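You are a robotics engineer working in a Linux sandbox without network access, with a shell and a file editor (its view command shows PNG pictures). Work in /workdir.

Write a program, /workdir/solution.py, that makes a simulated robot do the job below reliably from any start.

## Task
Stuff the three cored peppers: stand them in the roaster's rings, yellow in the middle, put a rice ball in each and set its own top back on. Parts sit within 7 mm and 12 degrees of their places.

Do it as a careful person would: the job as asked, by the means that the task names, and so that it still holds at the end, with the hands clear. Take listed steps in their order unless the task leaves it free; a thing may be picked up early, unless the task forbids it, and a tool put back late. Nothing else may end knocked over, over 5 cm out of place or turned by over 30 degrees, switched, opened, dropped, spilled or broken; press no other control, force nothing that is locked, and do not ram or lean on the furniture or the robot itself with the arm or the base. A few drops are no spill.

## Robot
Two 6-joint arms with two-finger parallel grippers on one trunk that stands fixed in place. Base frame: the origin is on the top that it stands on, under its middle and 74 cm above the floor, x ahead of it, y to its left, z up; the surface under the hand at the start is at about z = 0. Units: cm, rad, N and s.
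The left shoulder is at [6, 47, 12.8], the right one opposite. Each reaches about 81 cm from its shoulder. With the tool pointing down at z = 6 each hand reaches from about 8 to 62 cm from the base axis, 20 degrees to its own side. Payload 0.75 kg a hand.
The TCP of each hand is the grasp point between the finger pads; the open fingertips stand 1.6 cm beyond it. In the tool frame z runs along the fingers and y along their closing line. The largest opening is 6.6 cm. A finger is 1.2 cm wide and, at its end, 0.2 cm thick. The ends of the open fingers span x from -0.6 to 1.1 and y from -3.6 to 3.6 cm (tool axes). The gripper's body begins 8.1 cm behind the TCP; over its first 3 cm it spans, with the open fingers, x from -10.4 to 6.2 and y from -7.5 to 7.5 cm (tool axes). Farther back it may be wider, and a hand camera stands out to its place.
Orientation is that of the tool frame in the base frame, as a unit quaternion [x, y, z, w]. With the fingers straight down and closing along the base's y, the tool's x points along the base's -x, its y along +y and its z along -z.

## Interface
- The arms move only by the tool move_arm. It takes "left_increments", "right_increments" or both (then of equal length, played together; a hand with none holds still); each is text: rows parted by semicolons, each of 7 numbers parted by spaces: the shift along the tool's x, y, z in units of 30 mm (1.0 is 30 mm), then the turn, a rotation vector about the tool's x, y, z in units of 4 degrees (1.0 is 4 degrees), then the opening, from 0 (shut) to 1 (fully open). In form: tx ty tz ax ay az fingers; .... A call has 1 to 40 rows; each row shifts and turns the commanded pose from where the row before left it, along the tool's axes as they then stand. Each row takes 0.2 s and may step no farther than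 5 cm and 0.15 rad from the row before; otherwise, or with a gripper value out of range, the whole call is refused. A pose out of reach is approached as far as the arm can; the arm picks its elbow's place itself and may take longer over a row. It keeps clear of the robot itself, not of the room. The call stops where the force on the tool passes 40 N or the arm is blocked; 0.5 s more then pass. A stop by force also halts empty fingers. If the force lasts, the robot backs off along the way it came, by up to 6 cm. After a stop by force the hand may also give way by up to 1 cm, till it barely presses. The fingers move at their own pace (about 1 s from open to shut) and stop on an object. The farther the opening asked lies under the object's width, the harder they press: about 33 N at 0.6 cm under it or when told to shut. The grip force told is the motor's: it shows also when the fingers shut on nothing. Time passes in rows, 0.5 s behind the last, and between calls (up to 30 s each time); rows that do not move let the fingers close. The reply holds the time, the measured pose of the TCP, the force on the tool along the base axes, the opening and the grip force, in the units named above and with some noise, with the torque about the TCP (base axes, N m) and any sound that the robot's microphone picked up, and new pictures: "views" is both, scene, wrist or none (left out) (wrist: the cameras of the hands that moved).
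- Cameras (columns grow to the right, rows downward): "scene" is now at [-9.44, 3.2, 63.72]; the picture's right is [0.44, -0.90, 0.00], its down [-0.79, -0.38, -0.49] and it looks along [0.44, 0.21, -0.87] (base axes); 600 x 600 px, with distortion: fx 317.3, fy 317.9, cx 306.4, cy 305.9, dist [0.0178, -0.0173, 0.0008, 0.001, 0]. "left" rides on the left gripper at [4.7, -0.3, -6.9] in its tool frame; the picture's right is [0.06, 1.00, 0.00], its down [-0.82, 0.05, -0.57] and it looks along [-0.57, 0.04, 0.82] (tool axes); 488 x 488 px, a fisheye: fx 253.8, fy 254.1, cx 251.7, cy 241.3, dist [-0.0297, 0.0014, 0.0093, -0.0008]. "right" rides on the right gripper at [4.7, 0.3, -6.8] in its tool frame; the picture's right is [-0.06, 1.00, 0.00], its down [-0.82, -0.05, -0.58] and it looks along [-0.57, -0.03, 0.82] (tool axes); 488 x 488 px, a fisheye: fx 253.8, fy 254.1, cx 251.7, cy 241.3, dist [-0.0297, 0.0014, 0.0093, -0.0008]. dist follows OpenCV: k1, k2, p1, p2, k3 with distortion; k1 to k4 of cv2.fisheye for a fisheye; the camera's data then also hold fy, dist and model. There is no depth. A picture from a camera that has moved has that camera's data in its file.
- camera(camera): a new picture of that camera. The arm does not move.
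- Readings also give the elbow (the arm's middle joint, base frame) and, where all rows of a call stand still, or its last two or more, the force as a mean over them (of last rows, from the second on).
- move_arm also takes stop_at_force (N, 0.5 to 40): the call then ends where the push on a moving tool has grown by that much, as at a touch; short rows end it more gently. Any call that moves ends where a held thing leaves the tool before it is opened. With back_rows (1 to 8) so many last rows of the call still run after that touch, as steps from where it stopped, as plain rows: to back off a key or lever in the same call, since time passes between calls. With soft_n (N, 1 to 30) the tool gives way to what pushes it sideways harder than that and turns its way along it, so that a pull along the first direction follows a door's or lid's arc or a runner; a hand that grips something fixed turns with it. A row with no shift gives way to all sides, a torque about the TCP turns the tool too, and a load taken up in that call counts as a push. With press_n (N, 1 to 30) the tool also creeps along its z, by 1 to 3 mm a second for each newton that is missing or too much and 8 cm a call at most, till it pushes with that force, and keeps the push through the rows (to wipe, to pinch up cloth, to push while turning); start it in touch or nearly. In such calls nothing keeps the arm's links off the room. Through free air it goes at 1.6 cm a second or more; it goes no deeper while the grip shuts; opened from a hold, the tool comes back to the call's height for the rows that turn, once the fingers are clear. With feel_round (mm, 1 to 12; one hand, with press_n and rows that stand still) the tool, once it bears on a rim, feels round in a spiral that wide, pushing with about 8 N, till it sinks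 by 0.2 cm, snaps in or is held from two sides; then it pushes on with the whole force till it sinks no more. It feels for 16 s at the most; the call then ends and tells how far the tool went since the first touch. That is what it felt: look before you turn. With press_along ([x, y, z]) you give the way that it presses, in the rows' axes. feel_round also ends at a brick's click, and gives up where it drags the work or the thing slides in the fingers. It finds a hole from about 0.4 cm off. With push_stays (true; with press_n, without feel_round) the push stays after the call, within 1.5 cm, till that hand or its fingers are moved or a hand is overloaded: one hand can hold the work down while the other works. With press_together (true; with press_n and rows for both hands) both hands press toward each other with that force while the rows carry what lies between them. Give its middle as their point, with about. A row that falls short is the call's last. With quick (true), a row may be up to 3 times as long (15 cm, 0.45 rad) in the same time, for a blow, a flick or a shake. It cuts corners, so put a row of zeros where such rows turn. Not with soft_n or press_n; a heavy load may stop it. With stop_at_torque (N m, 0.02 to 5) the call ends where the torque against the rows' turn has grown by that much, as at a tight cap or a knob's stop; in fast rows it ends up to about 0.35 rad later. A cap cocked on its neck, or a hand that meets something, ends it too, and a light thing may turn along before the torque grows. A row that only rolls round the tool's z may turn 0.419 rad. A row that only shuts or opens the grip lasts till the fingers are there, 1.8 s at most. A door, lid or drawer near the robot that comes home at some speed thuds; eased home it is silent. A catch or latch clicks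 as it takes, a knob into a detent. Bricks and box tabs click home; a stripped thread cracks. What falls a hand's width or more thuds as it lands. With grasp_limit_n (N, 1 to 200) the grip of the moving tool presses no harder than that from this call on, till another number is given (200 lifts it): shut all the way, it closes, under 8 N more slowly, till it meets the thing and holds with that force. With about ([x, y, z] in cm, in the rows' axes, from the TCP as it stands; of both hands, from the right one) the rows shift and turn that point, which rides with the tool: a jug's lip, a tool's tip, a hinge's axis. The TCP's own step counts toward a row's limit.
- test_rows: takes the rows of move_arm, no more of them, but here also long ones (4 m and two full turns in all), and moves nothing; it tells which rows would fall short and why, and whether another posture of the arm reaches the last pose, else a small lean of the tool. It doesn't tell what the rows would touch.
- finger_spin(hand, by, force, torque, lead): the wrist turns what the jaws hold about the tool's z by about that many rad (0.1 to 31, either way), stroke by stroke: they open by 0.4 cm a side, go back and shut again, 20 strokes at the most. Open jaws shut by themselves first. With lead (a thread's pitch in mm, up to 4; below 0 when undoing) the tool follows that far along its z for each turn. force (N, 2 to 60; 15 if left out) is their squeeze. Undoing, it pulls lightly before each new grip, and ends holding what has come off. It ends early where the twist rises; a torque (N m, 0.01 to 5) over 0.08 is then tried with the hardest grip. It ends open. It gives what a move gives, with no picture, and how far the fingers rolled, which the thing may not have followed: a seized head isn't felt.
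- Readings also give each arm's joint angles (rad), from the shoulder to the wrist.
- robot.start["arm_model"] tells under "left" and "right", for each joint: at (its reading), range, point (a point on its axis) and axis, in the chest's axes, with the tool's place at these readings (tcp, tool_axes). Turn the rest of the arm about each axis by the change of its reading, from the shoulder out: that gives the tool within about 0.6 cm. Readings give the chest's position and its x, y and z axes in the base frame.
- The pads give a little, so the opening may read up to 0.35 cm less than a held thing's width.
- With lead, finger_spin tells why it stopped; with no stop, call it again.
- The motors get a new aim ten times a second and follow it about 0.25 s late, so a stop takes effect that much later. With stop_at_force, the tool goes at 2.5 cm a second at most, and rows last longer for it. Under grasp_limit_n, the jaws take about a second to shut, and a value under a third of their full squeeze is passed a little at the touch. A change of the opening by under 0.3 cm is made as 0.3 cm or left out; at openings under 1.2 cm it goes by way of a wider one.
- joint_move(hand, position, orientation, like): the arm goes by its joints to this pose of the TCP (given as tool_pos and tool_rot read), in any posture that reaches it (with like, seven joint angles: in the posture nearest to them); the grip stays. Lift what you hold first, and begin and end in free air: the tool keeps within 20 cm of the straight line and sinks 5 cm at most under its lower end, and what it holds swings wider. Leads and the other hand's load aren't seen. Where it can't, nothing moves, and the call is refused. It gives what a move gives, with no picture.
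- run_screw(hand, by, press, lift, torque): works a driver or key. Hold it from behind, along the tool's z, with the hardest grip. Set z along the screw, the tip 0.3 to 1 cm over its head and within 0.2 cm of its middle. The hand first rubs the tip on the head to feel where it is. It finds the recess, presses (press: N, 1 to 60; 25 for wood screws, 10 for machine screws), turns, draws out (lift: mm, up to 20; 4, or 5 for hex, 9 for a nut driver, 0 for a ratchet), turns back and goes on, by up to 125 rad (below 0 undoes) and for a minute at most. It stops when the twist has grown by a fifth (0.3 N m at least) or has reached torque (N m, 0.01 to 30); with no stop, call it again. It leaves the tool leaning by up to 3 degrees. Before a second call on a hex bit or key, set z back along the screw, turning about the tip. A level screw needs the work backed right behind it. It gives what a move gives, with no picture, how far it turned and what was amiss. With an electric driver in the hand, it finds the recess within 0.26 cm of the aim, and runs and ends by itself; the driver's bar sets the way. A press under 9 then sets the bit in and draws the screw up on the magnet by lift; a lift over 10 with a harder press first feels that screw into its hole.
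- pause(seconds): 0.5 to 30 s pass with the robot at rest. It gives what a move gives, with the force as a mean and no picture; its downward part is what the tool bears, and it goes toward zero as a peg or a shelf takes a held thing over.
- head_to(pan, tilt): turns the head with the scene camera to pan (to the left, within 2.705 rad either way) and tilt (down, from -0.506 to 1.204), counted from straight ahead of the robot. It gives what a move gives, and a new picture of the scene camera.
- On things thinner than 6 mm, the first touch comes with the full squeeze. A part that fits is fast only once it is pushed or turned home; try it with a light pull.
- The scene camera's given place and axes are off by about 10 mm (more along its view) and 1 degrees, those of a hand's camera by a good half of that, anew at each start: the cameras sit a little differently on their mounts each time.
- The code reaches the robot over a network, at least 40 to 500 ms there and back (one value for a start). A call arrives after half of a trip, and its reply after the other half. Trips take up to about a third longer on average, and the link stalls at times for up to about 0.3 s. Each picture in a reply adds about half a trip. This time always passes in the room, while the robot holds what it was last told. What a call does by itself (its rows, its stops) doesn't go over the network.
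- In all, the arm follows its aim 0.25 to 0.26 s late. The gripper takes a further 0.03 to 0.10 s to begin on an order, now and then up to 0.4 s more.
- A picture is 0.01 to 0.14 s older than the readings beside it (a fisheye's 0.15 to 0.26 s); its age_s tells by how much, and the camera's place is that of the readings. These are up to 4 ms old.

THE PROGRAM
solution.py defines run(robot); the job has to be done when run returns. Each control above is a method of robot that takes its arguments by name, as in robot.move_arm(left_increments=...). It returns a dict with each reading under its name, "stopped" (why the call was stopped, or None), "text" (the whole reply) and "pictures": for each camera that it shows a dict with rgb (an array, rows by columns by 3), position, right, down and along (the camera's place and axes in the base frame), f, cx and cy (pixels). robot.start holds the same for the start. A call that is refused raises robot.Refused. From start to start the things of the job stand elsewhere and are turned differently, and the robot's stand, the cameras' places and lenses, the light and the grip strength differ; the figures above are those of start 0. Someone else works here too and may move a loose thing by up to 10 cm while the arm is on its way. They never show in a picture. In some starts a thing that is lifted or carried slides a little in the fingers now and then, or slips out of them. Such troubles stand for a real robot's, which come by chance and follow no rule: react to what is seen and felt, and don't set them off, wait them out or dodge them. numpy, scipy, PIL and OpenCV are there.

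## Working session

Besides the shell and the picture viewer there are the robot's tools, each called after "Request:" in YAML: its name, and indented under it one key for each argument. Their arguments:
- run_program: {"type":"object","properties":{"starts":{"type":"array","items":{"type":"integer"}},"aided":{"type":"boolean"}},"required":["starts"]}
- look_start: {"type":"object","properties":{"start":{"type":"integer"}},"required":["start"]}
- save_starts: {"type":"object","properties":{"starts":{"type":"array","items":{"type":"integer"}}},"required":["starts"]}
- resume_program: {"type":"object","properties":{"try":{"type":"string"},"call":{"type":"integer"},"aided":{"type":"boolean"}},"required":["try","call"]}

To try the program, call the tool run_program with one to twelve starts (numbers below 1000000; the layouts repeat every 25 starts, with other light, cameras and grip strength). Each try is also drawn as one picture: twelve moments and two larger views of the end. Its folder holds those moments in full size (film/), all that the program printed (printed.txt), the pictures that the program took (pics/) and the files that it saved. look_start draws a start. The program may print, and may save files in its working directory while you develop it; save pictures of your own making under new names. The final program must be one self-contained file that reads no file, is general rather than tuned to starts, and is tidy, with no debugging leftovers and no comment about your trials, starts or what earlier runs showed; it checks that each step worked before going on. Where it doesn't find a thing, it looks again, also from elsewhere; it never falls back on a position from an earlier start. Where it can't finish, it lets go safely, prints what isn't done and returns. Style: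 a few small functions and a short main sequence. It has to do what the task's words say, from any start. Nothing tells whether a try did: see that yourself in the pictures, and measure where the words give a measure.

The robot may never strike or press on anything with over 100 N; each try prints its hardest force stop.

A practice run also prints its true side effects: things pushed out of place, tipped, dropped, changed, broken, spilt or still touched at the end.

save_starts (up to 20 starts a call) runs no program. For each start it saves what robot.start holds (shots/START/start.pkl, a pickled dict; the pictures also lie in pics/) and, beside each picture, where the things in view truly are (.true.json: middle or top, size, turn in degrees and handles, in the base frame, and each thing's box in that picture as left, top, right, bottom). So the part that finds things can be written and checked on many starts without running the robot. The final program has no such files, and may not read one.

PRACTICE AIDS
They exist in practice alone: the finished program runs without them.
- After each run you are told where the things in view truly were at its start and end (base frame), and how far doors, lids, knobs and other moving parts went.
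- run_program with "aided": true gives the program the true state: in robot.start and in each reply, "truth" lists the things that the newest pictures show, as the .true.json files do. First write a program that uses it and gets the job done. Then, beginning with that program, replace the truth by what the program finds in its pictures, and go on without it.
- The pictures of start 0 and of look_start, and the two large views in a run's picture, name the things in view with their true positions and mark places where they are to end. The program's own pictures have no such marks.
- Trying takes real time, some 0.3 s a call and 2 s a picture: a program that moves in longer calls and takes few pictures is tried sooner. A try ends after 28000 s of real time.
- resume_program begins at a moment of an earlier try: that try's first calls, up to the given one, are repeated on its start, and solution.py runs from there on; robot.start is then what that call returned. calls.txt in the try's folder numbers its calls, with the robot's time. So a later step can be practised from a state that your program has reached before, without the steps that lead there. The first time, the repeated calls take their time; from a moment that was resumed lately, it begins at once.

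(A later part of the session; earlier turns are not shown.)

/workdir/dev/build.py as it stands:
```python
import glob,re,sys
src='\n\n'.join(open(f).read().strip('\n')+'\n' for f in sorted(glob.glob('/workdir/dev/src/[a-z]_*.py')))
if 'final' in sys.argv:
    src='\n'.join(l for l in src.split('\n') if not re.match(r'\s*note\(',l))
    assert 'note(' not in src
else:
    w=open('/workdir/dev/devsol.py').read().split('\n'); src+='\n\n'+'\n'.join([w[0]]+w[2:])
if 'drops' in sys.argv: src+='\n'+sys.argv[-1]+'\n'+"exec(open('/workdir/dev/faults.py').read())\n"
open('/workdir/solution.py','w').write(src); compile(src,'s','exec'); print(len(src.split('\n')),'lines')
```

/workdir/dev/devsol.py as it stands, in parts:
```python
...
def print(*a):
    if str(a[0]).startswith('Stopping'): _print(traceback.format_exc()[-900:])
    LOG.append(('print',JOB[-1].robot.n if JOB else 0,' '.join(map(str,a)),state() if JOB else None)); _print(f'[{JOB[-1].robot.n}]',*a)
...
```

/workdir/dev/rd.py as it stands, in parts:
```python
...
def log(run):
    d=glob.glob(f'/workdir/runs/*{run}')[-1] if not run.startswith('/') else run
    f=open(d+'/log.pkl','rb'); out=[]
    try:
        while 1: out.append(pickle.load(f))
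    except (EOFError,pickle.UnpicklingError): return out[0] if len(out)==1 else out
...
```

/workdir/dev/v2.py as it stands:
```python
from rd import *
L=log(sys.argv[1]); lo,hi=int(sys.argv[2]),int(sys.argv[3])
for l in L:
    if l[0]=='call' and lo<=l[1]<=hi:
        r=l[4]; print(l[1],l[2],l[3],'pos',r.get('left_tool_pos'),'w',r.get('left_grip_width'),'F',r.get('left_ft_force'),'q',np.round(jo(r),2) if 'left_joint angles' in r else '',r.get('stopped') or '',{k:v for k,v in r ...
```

View /workdir/dev/t.png

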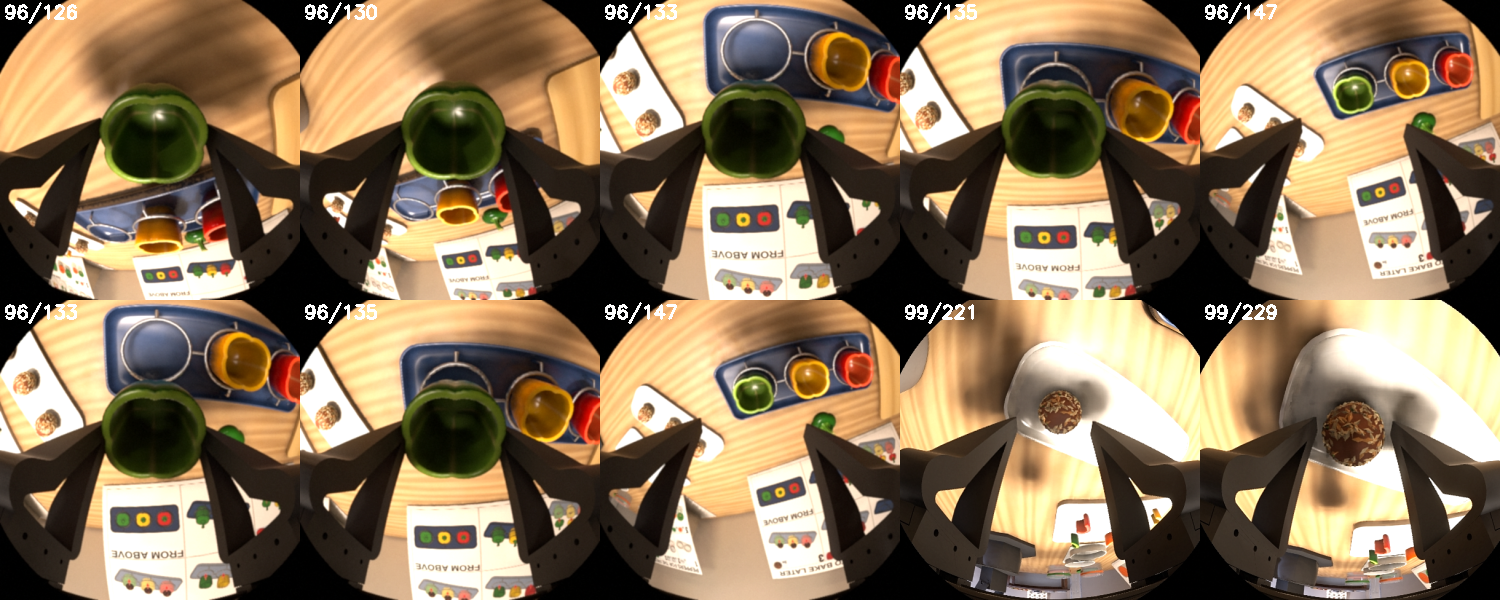

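Request:
run_program:
  starts: [91,116,141,166,191,103,128]

```text
start 91: the program ran to its end; ended at 1029 s after 375 calls; force stops 0; side effects: none; picture: runs/028_start91/film.png
truly, at the start (base frame, cm): pepper roaster middle [15.6, 19.6, 1.6], turned 16.0 degrees; cored red pepper middle [40.1, 30.9, 2.8], turned -74.0 degrees; rice ball middle [20.5, -0.5, 2.3], turned -80.0 degrees; red pepper top middle [16.4, 56.9, 2.5], turned 74.0 degrees; cored yellow pepper middle [35.9, 16.6, 2.8], turned 161.0 degrees; rice ball middle [27.2, 1.7, 2.3], turned -10.0 degrees; yellow pepper top middle [22.2, 44.4, 3.0], turned 129.0 degrees; cored green pepper middle [8.0, 62.2, 2.8], turned -156.0 degrees; rice ball middle [34.3, 2.0, 2.3], turned 60.0 degrees; green pepper top middle [41.1, 54.7, 3.0], turned 86.0 degrees; oblong plate middle [27.3, 1.2, 0.6], turned -80.0 degrees; green pepper wedge middle [32.4, -15.6, 2.3], turned 110.0 degrees; red pepper wedge middle [25.0, -15.8, 2.3], turned -110.0 degrees; bamboo chopping board middle [31.9, 50.7, 0.5], turned -94.0 degrees; yellow pepper wedge middle [39.9, -15.8, 2.3], turned -65.0 degrees; small white chopping board middle [32.3, -19.6, 0.5], turned -90.0 degrees
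truly, at the end (base frame, cm): pepper roaster middle [15.6, 19.6, 1.6], turned 16.0 degrees; cored red pepper middle [7.7, 17.2, 3.2], turned -164.0 degrees; red pepper top middle [7.7, 17.2, 7.9], turned 106.0 degrees; cored yellow pepper middle [15.5, 19.6, 3.2], turned 106.0 degrees; yellow pepper top middle [15.4, 19.7, 7.9], turned 13.0 degrees; cored green pepper middle [23.4, 21.9, 3.2], turned 106.0 degrees; green pepper top middle [23.4, 21.7, 7.9], turned 17.0 degrees; leaflet middle [57.4, 21.9, 13.3], turned -91.0 degrees; freezer caddy middle [30.8, -42.1, 1.1], turned -90.0 degrees; orange pepper wedge middle [32.3, -23.6, 2.3], turned 70.0 degrees; bamboo chopping board middle [31.9, 50.7, 0.5], turned -94.0 degrees; green pepper wedge middle [24.7, -23.4, 2.3], turned -75.0 degrees; mixed pepper tub middle [38.3, -60.6, 2.7], turned -90.0 degrees; green pepper wedge middle [40.1, -23.2, 2.3], turned -120.0 degrees; green pepper tub middle [24.8, -60.6, 2.7], turned -90.0 degrees; leaflet middle [58.2, -42.1, 13.3], turned -90.0 degrees
[74] Looking again: the red pepper is not where it was
[278] Looking again: the arm stopped: left hand out of reach, approached as far as the arm can
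[375] Done.
t=1029 calls=375 cpu=46 mem=205

start 116: the program ran to its end; ended at 766 s after 314 calls; force stops 0; side effects: none; picture: runs/028_start116/film.png
truly, at the start (base frame, cm): pepper roaster middle [15.6, 19.6, 1.6], turned 16.0 degrees; cored red pepper middle [40.0, 30.9, 2.8], turned -74.0 degrees; rice ball middle [20.5, -0.5, 2.3], turned -80.0 degrees; red pepper top middle [16.3, 56.9, 2.5], turned 74.0 degrees; cored yellow pepper middle [35.9, 16.6, 2.8], turned 161.0 degrees; rice ball middle [27.2, 1.7, 2.3], turned -10.0 degrees; yellow pepper top middle [22.2, 44.4, 3.0], turned 129.0 degrees; cored green pepper middle [7.9, 62.2, 2.8], turned -156.0 degrees; rice ball middle [34.3, 2.0, 2.3], turned 60.0 degrees; green pepper top middle [41.0, 54.7, 3.0], turned 86.0 degrees; leaflet middle [58.2, -42.1, 13.3], turned -90.0 degrees; freezer caddy middle [30.8, -42.1, 1.1], turned -90.0 degrees; mixed pepper tub middle [38.3, -60.6, 2.7], turned -90.0 degrees; green pepper tub middle [24.8, -60.6, 2.7], turned -90.0 degrees; green pepper wedge middle [40.1, -23.2, 2.3], turned -120.0 degrees; bamboo chopping board middle [31.9, 50.7, 0.5], turned -94.0 degrees
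truly, at the end (base frame, cm): pepper roaster middle [15.6, 19.6, 1.6], turned 16.0 degrees; cored red pepper middle [23.5, 21.7, 3.2], turned -73.0 degrees; red pepper top middle [23.4, 21.7, 7.9], turned -72.0 degrees; cored yellow pepper middle [15.5, 19.8, 3.2], turned 105.0 degrees; yellow pepper top middle [15.4, 19.8, 7.9], turned 101.0 degrees; cored green pepper middle [8.0, 17.5, 3.2], turned 107.0 degrees; green pepper top middle [7.9, 17.5, 7.9], turned 18.0 degrees; leaflet middle [57.4, 22.0, 13.3], turned -91.0 degrees; freezer caddy middle [30.8, -42.1, 1.1], turned -90.0 degrees; bamboo chopping board middle [31.9, 50.7, 0.5], turned -94.0 degrees; orange pepper wedge middle [32.3, -23.6, 2.3], turned 70.0 degrees; green pepper wedge middle [24.8, -23.4, 2.3], turned -75.0 degrees; mixed pepper tub middle [38.3, -60.6, 2.7], turned -90.0 degrees; green pepper tub middle [24.8, -60.6, 2.7], turned -90.0 degrees; green pepper wedge middle [40.1, -23.2, 2.3], turned -120.0 degrees; leaflet middle [58.2, -42.1, 13.3], turned -90.0 degrees
[314] Done.
t=766 calls=314 cpu=38 mem=205

start 141: the program ran to its end; ended at 904 s after 345 calls; force stops 0; side effects: none; picture: runs/028_start141/film.png
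truly, at the start (base frame, cm): pepper roaster middle [15.6, 19.6, 1.6], turned 16.0 degrees; cored red pepper middle [40.1, 30.9, 2.8], turned -74.0 degrees; rice ball middle [20.5, -0.5, 2.3], turned -80.0 degrees; red pepper top middle [16.4, 56.9, 2.5], turned 74.0 degrees; cored yellow pepper middle [35.9, 16.6, 2.8], turned 161.0 degrees; rice ball middle [27.2, 1.7, 2.3], turned -10.0 degrees; yellow pepper top middle [22.2, 44.4, 3.0], turned 129.0 degrees; cored green pepper middle [8.0, 62.2, 2.8], turned -156.0 degrees; rice ball middle [34.3, 2.0, 2.3], turned 60.0 degrees; green pepper top middle [41.1, 54.7, 3.0], turned 86.0 degrees; oblong plate middle [27.3, 1.2, 0.6], turned -80.0 degrees; green pepper wedge middle [32.4, -15.6, 2.3], turned 110.0 degrees; red pepper wedge middle [25.0, -15.8, 2.3], turned -110.0 degrees; yellow pepper wedge middle [39.9, -15.8, 2.3], turned -65.0 degrees; small white chopping board middle [32.3, -19.6, 0.5], turned -90.0 degrees; green pepper wedge middle [24.7, -23.4, 2.3], turned -75.0 degrees
truly, at the end (base frame, cm): pepper roaster middle [15.6, 19.6, 1.6], turned 16.0 degrees; cored red pepper middle [23.4, 22.0, 3.2], turned -73.0 degrees; red pepper top middle [23.4, 22.1, 7.9], turned -73.0 degrees; cored yellow pepper middle [15.5, 19.8, 3.2], turned 104.0 degrees; yellow pepper top middle [15.4, 19.9, 7.9], turned 12.0 degrees; cored green pepper middle [7.8, 17.4, 3.2], turned 103.0 degrees; green pepper top middle [7.7, 17.4, 7.9], turned 12.0 degrees; leaflet middle [57.4, 21.9, 13.3], turned -91.0 degrees; freezer caddy middle [30.8, -42.1, 1.1], turned -90.0 degrees; bamboo chopping board middle [31.9, 50.7, 0.5], turned -94.0 degrees; orange pepper wedge middle [32.3, -23.6, 2.3], turned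 70.0 degrees; green pepper wedge middle [24.7, -23.4, 2.3], turned -75.0 degrees; mixed pepper tub middle [38.3, -60.6, 2.7], turned -90.0 degrees; green pepper tub middle [24.8, -60.6, 2.7], turned -90.0 degrees; green pepper wedge middle [40.1, -23.2, 2.3], turned -120.0 degrees; leaflet middle [58.2, -42.1, 13.3], turned -90.0 degrees
[133] Looking again: the arm stopped: stopped in row 9 (left hand): the held thing left the tool; the commanded pose is now the measured one
[345] Done.
t=904 calls=345 cpu=46 mem=205

start 166: the program ran to its end; ended at 862 s after 335 calls; force stops 0; side effects: none; picture: runs/028_start166/film.png
truly, at the start (base frame, cm): pepper roaster middle [15.6, 19.6, 1.6], turned 16.0 degrees; cored red pepper middle [40.0, 30.9, 2.8], turned -74.0 degrees; rice ball middle [20.5, -0.5, 2.3], turned -80.0 degrees; red pepper top middle [16.3, 56.9, 2.5], turned 74.0 degrees; cored yellow pepper middle [35.9, 16.6, 2.8], turned 161.0 degrees; rice ball middle [27.2, 1.7, 2.3], turned -10.0 degrees; yellow pepper top middle [22.2, 44.4, 3.0], turned 129.0 degrees; cored green pepper middle [7.9, 62.2, 2.8], turned -156.0 degrees; rice ball middle [34.3, 2.0, 2.3], turned 60.0 degrees; green pepper top middle [41.0, 54.7, 3.0], turned 86.0 degrees; leaflet middle [58.2, -42.1, 13.3], turned -90.0 degrees; freezer caddy middle [30.8, -42.1, 1.1], turned -90.0 degrees; mixed pepper tub middle [38.3, -60.6, 2.7], turned -90.0 degrees; bamboo chopping board middle [31.9, 50.7, 0.5], turned -94.0 degrees; green pepper tub middle [24.8, -60.6, 2.7], turned -90.0 degrees; green pepper wedge middle [40.1, -23.2, 2.3], turned -120.0 degrees
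truly, at the end (base frame, cm): pepper roaster middle [15.6, 19.6, 1.6], turned 16.0 degrees; cored red pepper middle [23.4, 21.7, 3.2], turned -74.0 degrees; red pepper top middle [23.2, 21.7, 7.9], turned -73.0 degrees; cored yellow pepper middle [15.6, 19.9, 3.2], turned 107.0 degrees; yellow pepper top middle [15.5, 19.9, 7.9], turned 16.0 degrees; cored green pepper middle [7.9, 17.2, 3.2], turned 105.0 degrees; green pepper top middle [7.8, 17.2, 7.9], turned 16.0 degrees; leaflet middle [57.4, 22.0, 13.3], turned -91.0 degrees; freezer caddy middle [30.8, -42.1, 1.1], turned -90.0 degrees; bamboo chopping board middle [31.9, 50.7, 0.5], turned -94.0 degrees; orange pepper wedge middle [32.3, -23.6, 2.3], turned 70.0 degrees; green pepper wedge middle [24.8, -23.4, 2.3], turned -75.0 degrees; mixed pepper tub middle [38.3, -60.6, 2.7], turned -90.0 degrees; green pepper tub middle [24.8, -60.6, 2.7], turned -90.0 degrees; green pepper wedge middle [40.1, -23.2, 2.3], turned -120.0 degrees; leaflet middle [58.2, -42.1, 13.3], turned -90.0 degrees
[335] Done.
t=862 calls=335 cpu=49 mem=205

start 191: the program ran to its end; ended at 968 s after 366 calls; force stops 0; side effects: none; picture: runs/028_start191/film.png
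truly, at the start (base frame, cm): pepper roaster middle [15.6, 19.6, 1.6], turned 16.0 degrees; cored red pepper middle [40.0, 30.9, 2.8], turned -74.0 degrees; rice ball middle [20.5, -0.5, 2.3], turned -80.0 degrees; red pepper top middle [16.3, 56.9, 2.5], turned 74.0 degrees; cored yellow pepper middle [35.9, 16.6, 2.8], turned 161.0 degrees; rice ball middle [27.2, 1.7, 2.3], turned -10.0 degrees; yellow pepper top middle [22.2, 44.4, 3.0], turned 129.0 degrees; cored green pepper middle [7.9, 62.2, 2.8], turned -156.0 degrees; rice ball middle [34.3, 2.0, 2.3], turned 60.0 degrees; green pepper top middle [41.0, 54.7, 3.0], turned 86.0 degrees; leaflet middle [58.2, -42.1, 13.3], turned -90.0 degrees; freezer caddy middle [30.8, -42.1, 1.1], turned -90.0 degrees; mixed pepper tub middle [38.3, -60.6, 2.7], turned -90.0 degrees; green pepper tub middle [24.8, -60.6, 2.7], turned -90.0 degrees; green pepper wedge middle [40.1, -23.2, 2.3], turned -120.0 degrees; orange pepper wedge middle [32.3, -23.6, 2.3], turned 70.0 degrees
truly, at the end (base frame, cm): pepper roaster middle [15.6, 19.6, 1.6], turned 16.0 degrees; cored red pepper middle [23.4, 21.9, 3.2], turned -75.0 degrees; red pepper top middle [23.4, 21.9, 7.9], turned -75.0 degrees; cored yellow pepper middle [15.7, 19.7, 3.2], turned 105.0 degrees; yellow pepper top middle [15.7, 19.8, 7.9], turned 11.0 degrees; cored green pepper middle [7.8, 17.6, 3.2], turned 105.0 degrees; green pepper top middle [7.8, 17.6, 7.9], turned 14.0 degrees; leaflet middle [57.4, 22.0, 13.3], turned -91.0 degrees; freezer caddy middle [30.8, -42.1, 1.1], turned -90.0 degrees; orange pepper wedge middle [32.3, -23.6, 2.3], turned 70.0 degrees; bamboo chopping board middle [31.9, 50.7, 0.5], turned -94.0 degrees; green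 pepper wedge middle [24.8, -23.4, 2.3], turned -75.0 degrees; mixed pepper tub middle [38.3, -60.6, 2.7], turned -90.0 degrees; green pepper tub middle [24.8, -60.6, 2.7], turned -90.0 degrees; green pepper wedge middle [40.1, -23.2, 2.3], turned -120.0 degrees; leaflet middle [58.2, -42.1, 13.3], turned -90.0 degrees
[105] Looking again: the arm stopped: left hand out of reach, approached as far as the arm can
[366] Done.
t=968 calls=366 cpu=48 mem=208

start 103: the program ran to its end; ended at 862 s after 354 calls; force stops 0; side effects: none; picture: runs/028_start103/film.png
truly, at the start (base frame, cm): pepper roaster middle [22.2, 15.5, 1.6], turned -168.0 degrees; cored red pepper middle [43.4, 27.7, 2.8], turned 131.0 degrees; rice ball middle [25.5, -1.5, 2.3], turned -96.0 degrees; red pepper top middle [53.5, 47.0, 2.5], turned -118.0 degrees; cored yellow pepper middle [21.7, 32.6, 2.8], turned -105.0 degrees; rice ball middle [32.6, -1.2, 2.3], turned -26.0 degrees; yellow pepper top middle [22.7, 46.6, 2.6], turned -5.0 degrees; cored green pepper middle [15.6, 58.3, 2.8], turned -155.0 degrees; rice ball middle [39.5, -2.9, 2.3], turned 44.0 degrees; green pepper top middle [29.7, 36.9, 2.7], turned 92.0 degrees; freezer caddy middle [35.8, -47.1, 1.1], turned -90.0 degrees; leaflet middle [63.2, -47.1, 13.3], turned -90.0 degrees; orange pepper wedge middle [37.3, -28.6, 2.3], turned 70.0 degrees; mixed pepper tub middle [43.3, -65.6, 2.7], turned -90.0 degrees; green pepper wedge middle [45.1, -28.2, 2.3], turned -120.0 degrees; green pepper wedge middle [29.8, -28.4, 2.3], turned -75.0 degrees
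truly, at the end (base frame, cm): pepper roaster middle [22.2, 15.5, 1.6], turned -168.0 degrees; cored red pepper middle [30.2, 17.3, 3.2], turned 101.0 degrees; red pepper top middle [30.2, 17.2, 7.9], turned -168.0 degrees; cored yellow pepper middle [22.0, 15.5, 3.2], turned -169.0 degrees; yellow pepper top middle [21.9, 15.6, 7.9], turned 12.0 degrees; cored green pepper middle [14.3, 14.0, 3.2], turned -168.0 degrees; green pepper top middle [14.3, 14.1, 7.9], turned 11.0 degrees; freezer caddy middle [35.8, -47.1, 1.1], turned -90.0 degrees; bamboo chopping board middle [37.8, 47.1, 0.5], turned -90.0 degrees; green pepper wedge middle [29.8, -28.4, 2.3], turned -75.0 degrees; orange pepper wedge middle [37.3, -28.6, 2.3], turned 70.0 degrees; leaflet middle [62.9, 17.8, 13.3], turned -90.0 degrees; green pepper wedge middle [45.1, -28.2, 2.3], turned -120.0 degrees; small white chopping board middle [37.3, -24.6, 0.5], turned -90.0 degrees; red pepper wedge middle [30.0, -20.8, 2.3], turned -110.0 degrees; green pepper wedge middle [37.4, -20.6, 2.3], turned 110.0 degrees
[39] Looking again: the arm stopped: stopped in row 14 (left hand): the held thing left the tool; the commanded pose is now the measured one
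[123] Looking again: the green pepper has slid in the fingers
[354] Done.
t=862 calls=354 cpu=44 mem=205

start 128: the program ran to its end; ended at 840 s after 334 calls; force stops 0; side effects: none; picture: runs/028_start128/film.png
truly, at the start (base frame, cm): pepper roaster middle [22.2, 15.5, 1.6], turned -168.0 degrees; cored red pepper middle [43.4, 27.7, 2.8], turned 131.0 degrees; rice ball middle [25.5, -1.5, 2.3], turned -96.0 degrees; red pepper top middle [53.5, 47.0, 2.5], turned -118.0 degrees; cored yellow pepper middle [21.7, 32.6, 2.8], turned -105.0 degrees; rice ball middle [32.6, -1.2, 2.3], turned -26.0 degrees; yellow pepper top middle [22.7, 46.6, 2.6], turned -5.0 degrees; cored green pepper middle [15.6, 58.3, 2.8], turned -155.0 degrees; rice ball middle [39.5, -2.9, 2.3], turned 44.0 degrees; green pepper top middle [29.7, 36.9, 2.7], turned 92.0 degrees; freezer caddy middle [35.8, -47.1, 1.1], turned -90.0 degrees; bamboo chopping board middle [37.8, 47.1, 0.5], turned -90.0 degrees; leaflet middle [63.2, -47.1, 13.3], turned -90.0 degrees; orange pepper wedge middle [37.3, -28.6, 2.3], turned 70.0 degrees; mixed pepper tub middle [43.3, -65.6, 2.7], turned -90.0 degrees; green pepper wedge middle [45.1, -28.2, 2.3], turned -120.0 degrees
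truly, at the end (base frame, cm): pepper roaster middle [22.2, 15.5, 1.6], turned -168.0 degrees; cored red pepper middle [30.2, 17.0, 3.2], turned 103.0 degrees; red pepper top middle [30.1, 17.0, 7.9], turned -167.0 degrees; cored yellow pepper middle [22.3, 15.6, 3.2], turned -166.0 degrees; yellow pepper top middle [22.3, 15.7, 7.9], turned 13.0 degrees; cored green pepper middle [14.2, 13.6, 3.2], turned 102.0 degrees; green pepper top middle [14.2, 13.5, 7.9], turned 10.0 degrees; bamboo chopping board middle [37.8, 47.1, 0.5], turned -90.0 degrees; freezer caddy middle [35.8, -47.1, 1.1], turned -90.0 degrees; green pepper wedge middle [29.8, -28.4, 2.3], turned -75.0 degrees; orange pepper wedge middle [37.3, -28.6, 2.3], turned 70.0 degrees; leaflet middle [62.9, 17.8, 13.3], turned -90.0 degrees; green pepper wedge middle [45.1, -28.2, 2.3], turned -120.0 degrees; small white chopping board middle [37.3, -24.6, 0.5], turned -90.0 degrees; red pepper wedge middle [30.0, -20.8, 2.3], turned -110.0 degrees; green pepper wedge middle [37.4, -20.6, 2.3], turned 110.0 degrees
[334] Done.
t=840 calls=334 cpu=41 mem=207
```

```bash
cd /workdir/dev; python build.py final; cp -r src src_v7; python v2.py 028_start191 101 107 | cut -c1-130; python v2.py 028_start91 275 279 | cut -c1-130; python - <<'EOF'
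from rd import *
for run,n in (('028_start191',105),('028_start91',278)):
    L=log(run); r=[l for l in L if l[0]=='call' and l[1]==n][0][4]; print([(k,r[k]) for k in r if 'reach' in k])
    l=[l for l in L if l[0]=='note' and l[2]=='plan' and l[1]<=n][-1]; print(l[1],l[6]['things'][l[3]][:2],l[6]['things'][l[3]][2][:3,3])
EOF
```

```text
1797 lines
101 move_arm {} pos [9.49, 62.17, 10.24] w 6.58 F [2.0, 2.9, 2.3] q [-1.07 -0.52  2.51 -0.22  1.3  -2.  ]  
102 move_arm {'views': 'wrist'} pos [9.48, 62.15, 10.22] w 6.58 F [2.4, 3.3, 1.1] q [-1.07 -0.52  2.51 -0.22  1.3  -2.  ]  
103 move_arm {} pos [8.98, 62.04, 8.88] w 6.58 F [0.7, 0.7, 3.4] q [-1.1  -0.5   2.55 -0.22  1.24 -2.02]  
104 move_arm {} pos [8.52, 61.97, 6.06] w 6.58 F [0.9, 0.9, 2.5] q [-1.12 -0.44  2.62 -0.24  1.11 -2.  ]  
105 move_arm {} pos [8.51, 61.95, 6.04] w 6.58 F [0.4, 0.1, 1.9] q [-1.12 -0.44  2.62 -0.24  1.11 -2.  ]  {'left hand out of reach
106 move_arm {} pos [8.5, 61.93, 6.02] w 6.58 F [0.0, -0.5, 1.3] q [-1.12 -0.44  2.62 -0.24  1.11 -2.  ]  
107 move_arm {} pos [8.49, 61.91, 6.0] w 6.58 F [1.0, 0.0, 1.7] q [-1.12 -0.44  2.62 -0.24  1.11 -2.  ]  
275 move_arm {} pos [16.69, 58.81, 8.39] w 2.98 F [2.5, 2.4, 0.0] q [-0.85 -0.33  2.45  0.01  1.31 -0.7 ]  
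276 move_arm {'views': 'wrist'} pos [16.67, 58.79, 8.37] w 2.98 F [2.7, 3.2, 0.1] q [-0.85 -0.34  2.45  0.01  1.31 -0.7 ]  
277 move_arm {} pos [16.3, 58.08, 7.18] w 2.98 F [0.4, 1.4, 2.1] q [-0.84 -0.32  2.49  0.01  1.27 -0.67]  
278 move_arm {} pos [15.89, 57.34, 4.55] w 2.98 F [-0.1, -0.4, 1.9] q [-0.83 -0.28  2.56  0.02  1.15 -0.68]  {'left hand out of re
279 move_arm {} pos [15.86, 57.31, 4.53] w 2.98 F [0.4, 0.9, 2.8] q [-0.83 -0.28  2.57  0.02  1.15 -0.68]  
[('left hand out of reach, approached as far as the arm can', "row 1 (row 1: the arm would meet the robot's body; short by 0.6 cm and 0.035 rad)")]
99 ('pepper', 'green') [ 8.33 61.99 -0.13]
[('left hand out of reach, approached as far as the arm can', "row 8 (row 8: the arm would meet the robot's body; short by 0.4 cm and 0.0 rad)")]
273 ('top', 'red') [16.93 56.62  0.57]
```

```bash
cd /workdir; wc -l solution.py; awk 'length>120' solution.py | wc -l; python -c "import ast;ast.parse(open('solution.py').read())"; grep -n "open(\|pickle\|imwrite\|truth\|\.save(" solution.py; md5sum solution.py; cat dev/judge.py
```

```text
1796 solution.py
0
46f1de4dbbbfa27114614b9d7818302e  solution.py
import numpy as np
def judge(n,ro,*parts):
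    x,y,a=ro; d=np.array([np.cos(np.radians(a)),np.sin(np.radians(a))]); q=lambda t:abs((t+45)%90-45); P=[];T=[];A=[];R=[]
    for k,(p,t) in enumerate(zip(parts[::2],parts[1::2])):
        rings=[np.array([x,y])+s*8.22*d for s in ([0] if k==1 else [-1,1])]
        P.append(min(np.hypot(*(r-p[:2])) for r in rings)); T.append(np.hypot(p[0]-t[0],p[1]-t[1])); R.append(min(np.hypot(*(r-t[:2])) for r in rings)); A+= [q(p[2]-a),q(t[2]-p[2]),q(t[2]-a)]
    print(n,f'pepper-ring {10*max(P):.1f} mm, top-pepper {10*max(T):.1f} mm, top-ring {10*max(R):.1f} mm, turn {max(A):.0f} deg')
if __name__=='__main__':
  judge(80,(39,14.6,-68),(35.7,22.1,111),(35.7,22.1,22),(38.7,14.6,22),(38.7,14.8,114),(42.2,7,114),(42.4,7,-64))
  judge(81,(34.7,10.9,-170),(26.7,9.5,11),(26.6,9.7,102),(34.7,10.9,99),(34.8,11,-80),(42.7,12.3,98),(42.7,12.4,99))
  judge(82,(32.4,19.7,-158),(40,22.8,-70),(39.9,22.7,-70),(32.3,19.7,-69),(32.3,19.5,22),(24.9,16.7,-156),(25,16.6,107))
  judge(83,(32.7,29.3,0),(40.8,29.2,180),(40.7,29.3,4),(32.4,29.2,89),(32.3,29.3,83),(24.5,29.4,-1),(24.4,29.4,0))
  judge(84,(32,15.5,-90),(31.7,7.3,179),(31.5,7.3,178),(32.1,15.5,180),(32.1,15.6,-90),(32.1,23.8,89),(32.1,23.8,180))
  judge(85,(39.2,19.6,-96),(40.1,27.8,83),(40.4,27.8,-97),(39,19.6,173),(38.9,19.6,-9),(38.4,11.5,-7),(38.4,11.6,173))
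  judge(86,(27.4,21.9,9),(19.3,20.6,99),(19.3,20.7,2),(27.4,22.2,98),(27.5,22.2,-82),(35.4,23.1,-81),(35.4,23,-171))
  judge(87,(35.9,28.5,-12),(43.8,26.9,-12),(43.8,26.9,-13),(35.8,28.5,167),(35.9,28.7,73),(27.9,30.3,-102),(27.8,30.3,-102))
  judge(88,(31.2,16.2,-89),(31.1,8.2,180),(31.2,8.3,90),(31.3,16.4,-178),(31.3,16.1,-176),(31.2,24.5,90),(31.1,24.4,-2))
  judge(89,(25.2,19.4,-6),(33.4,18.8,85),(33.5,18.8,-96),(25.1,19.7,-7),(25.2,19.6,80),(17,20.6,84),(17.1,20.6,-7))
```

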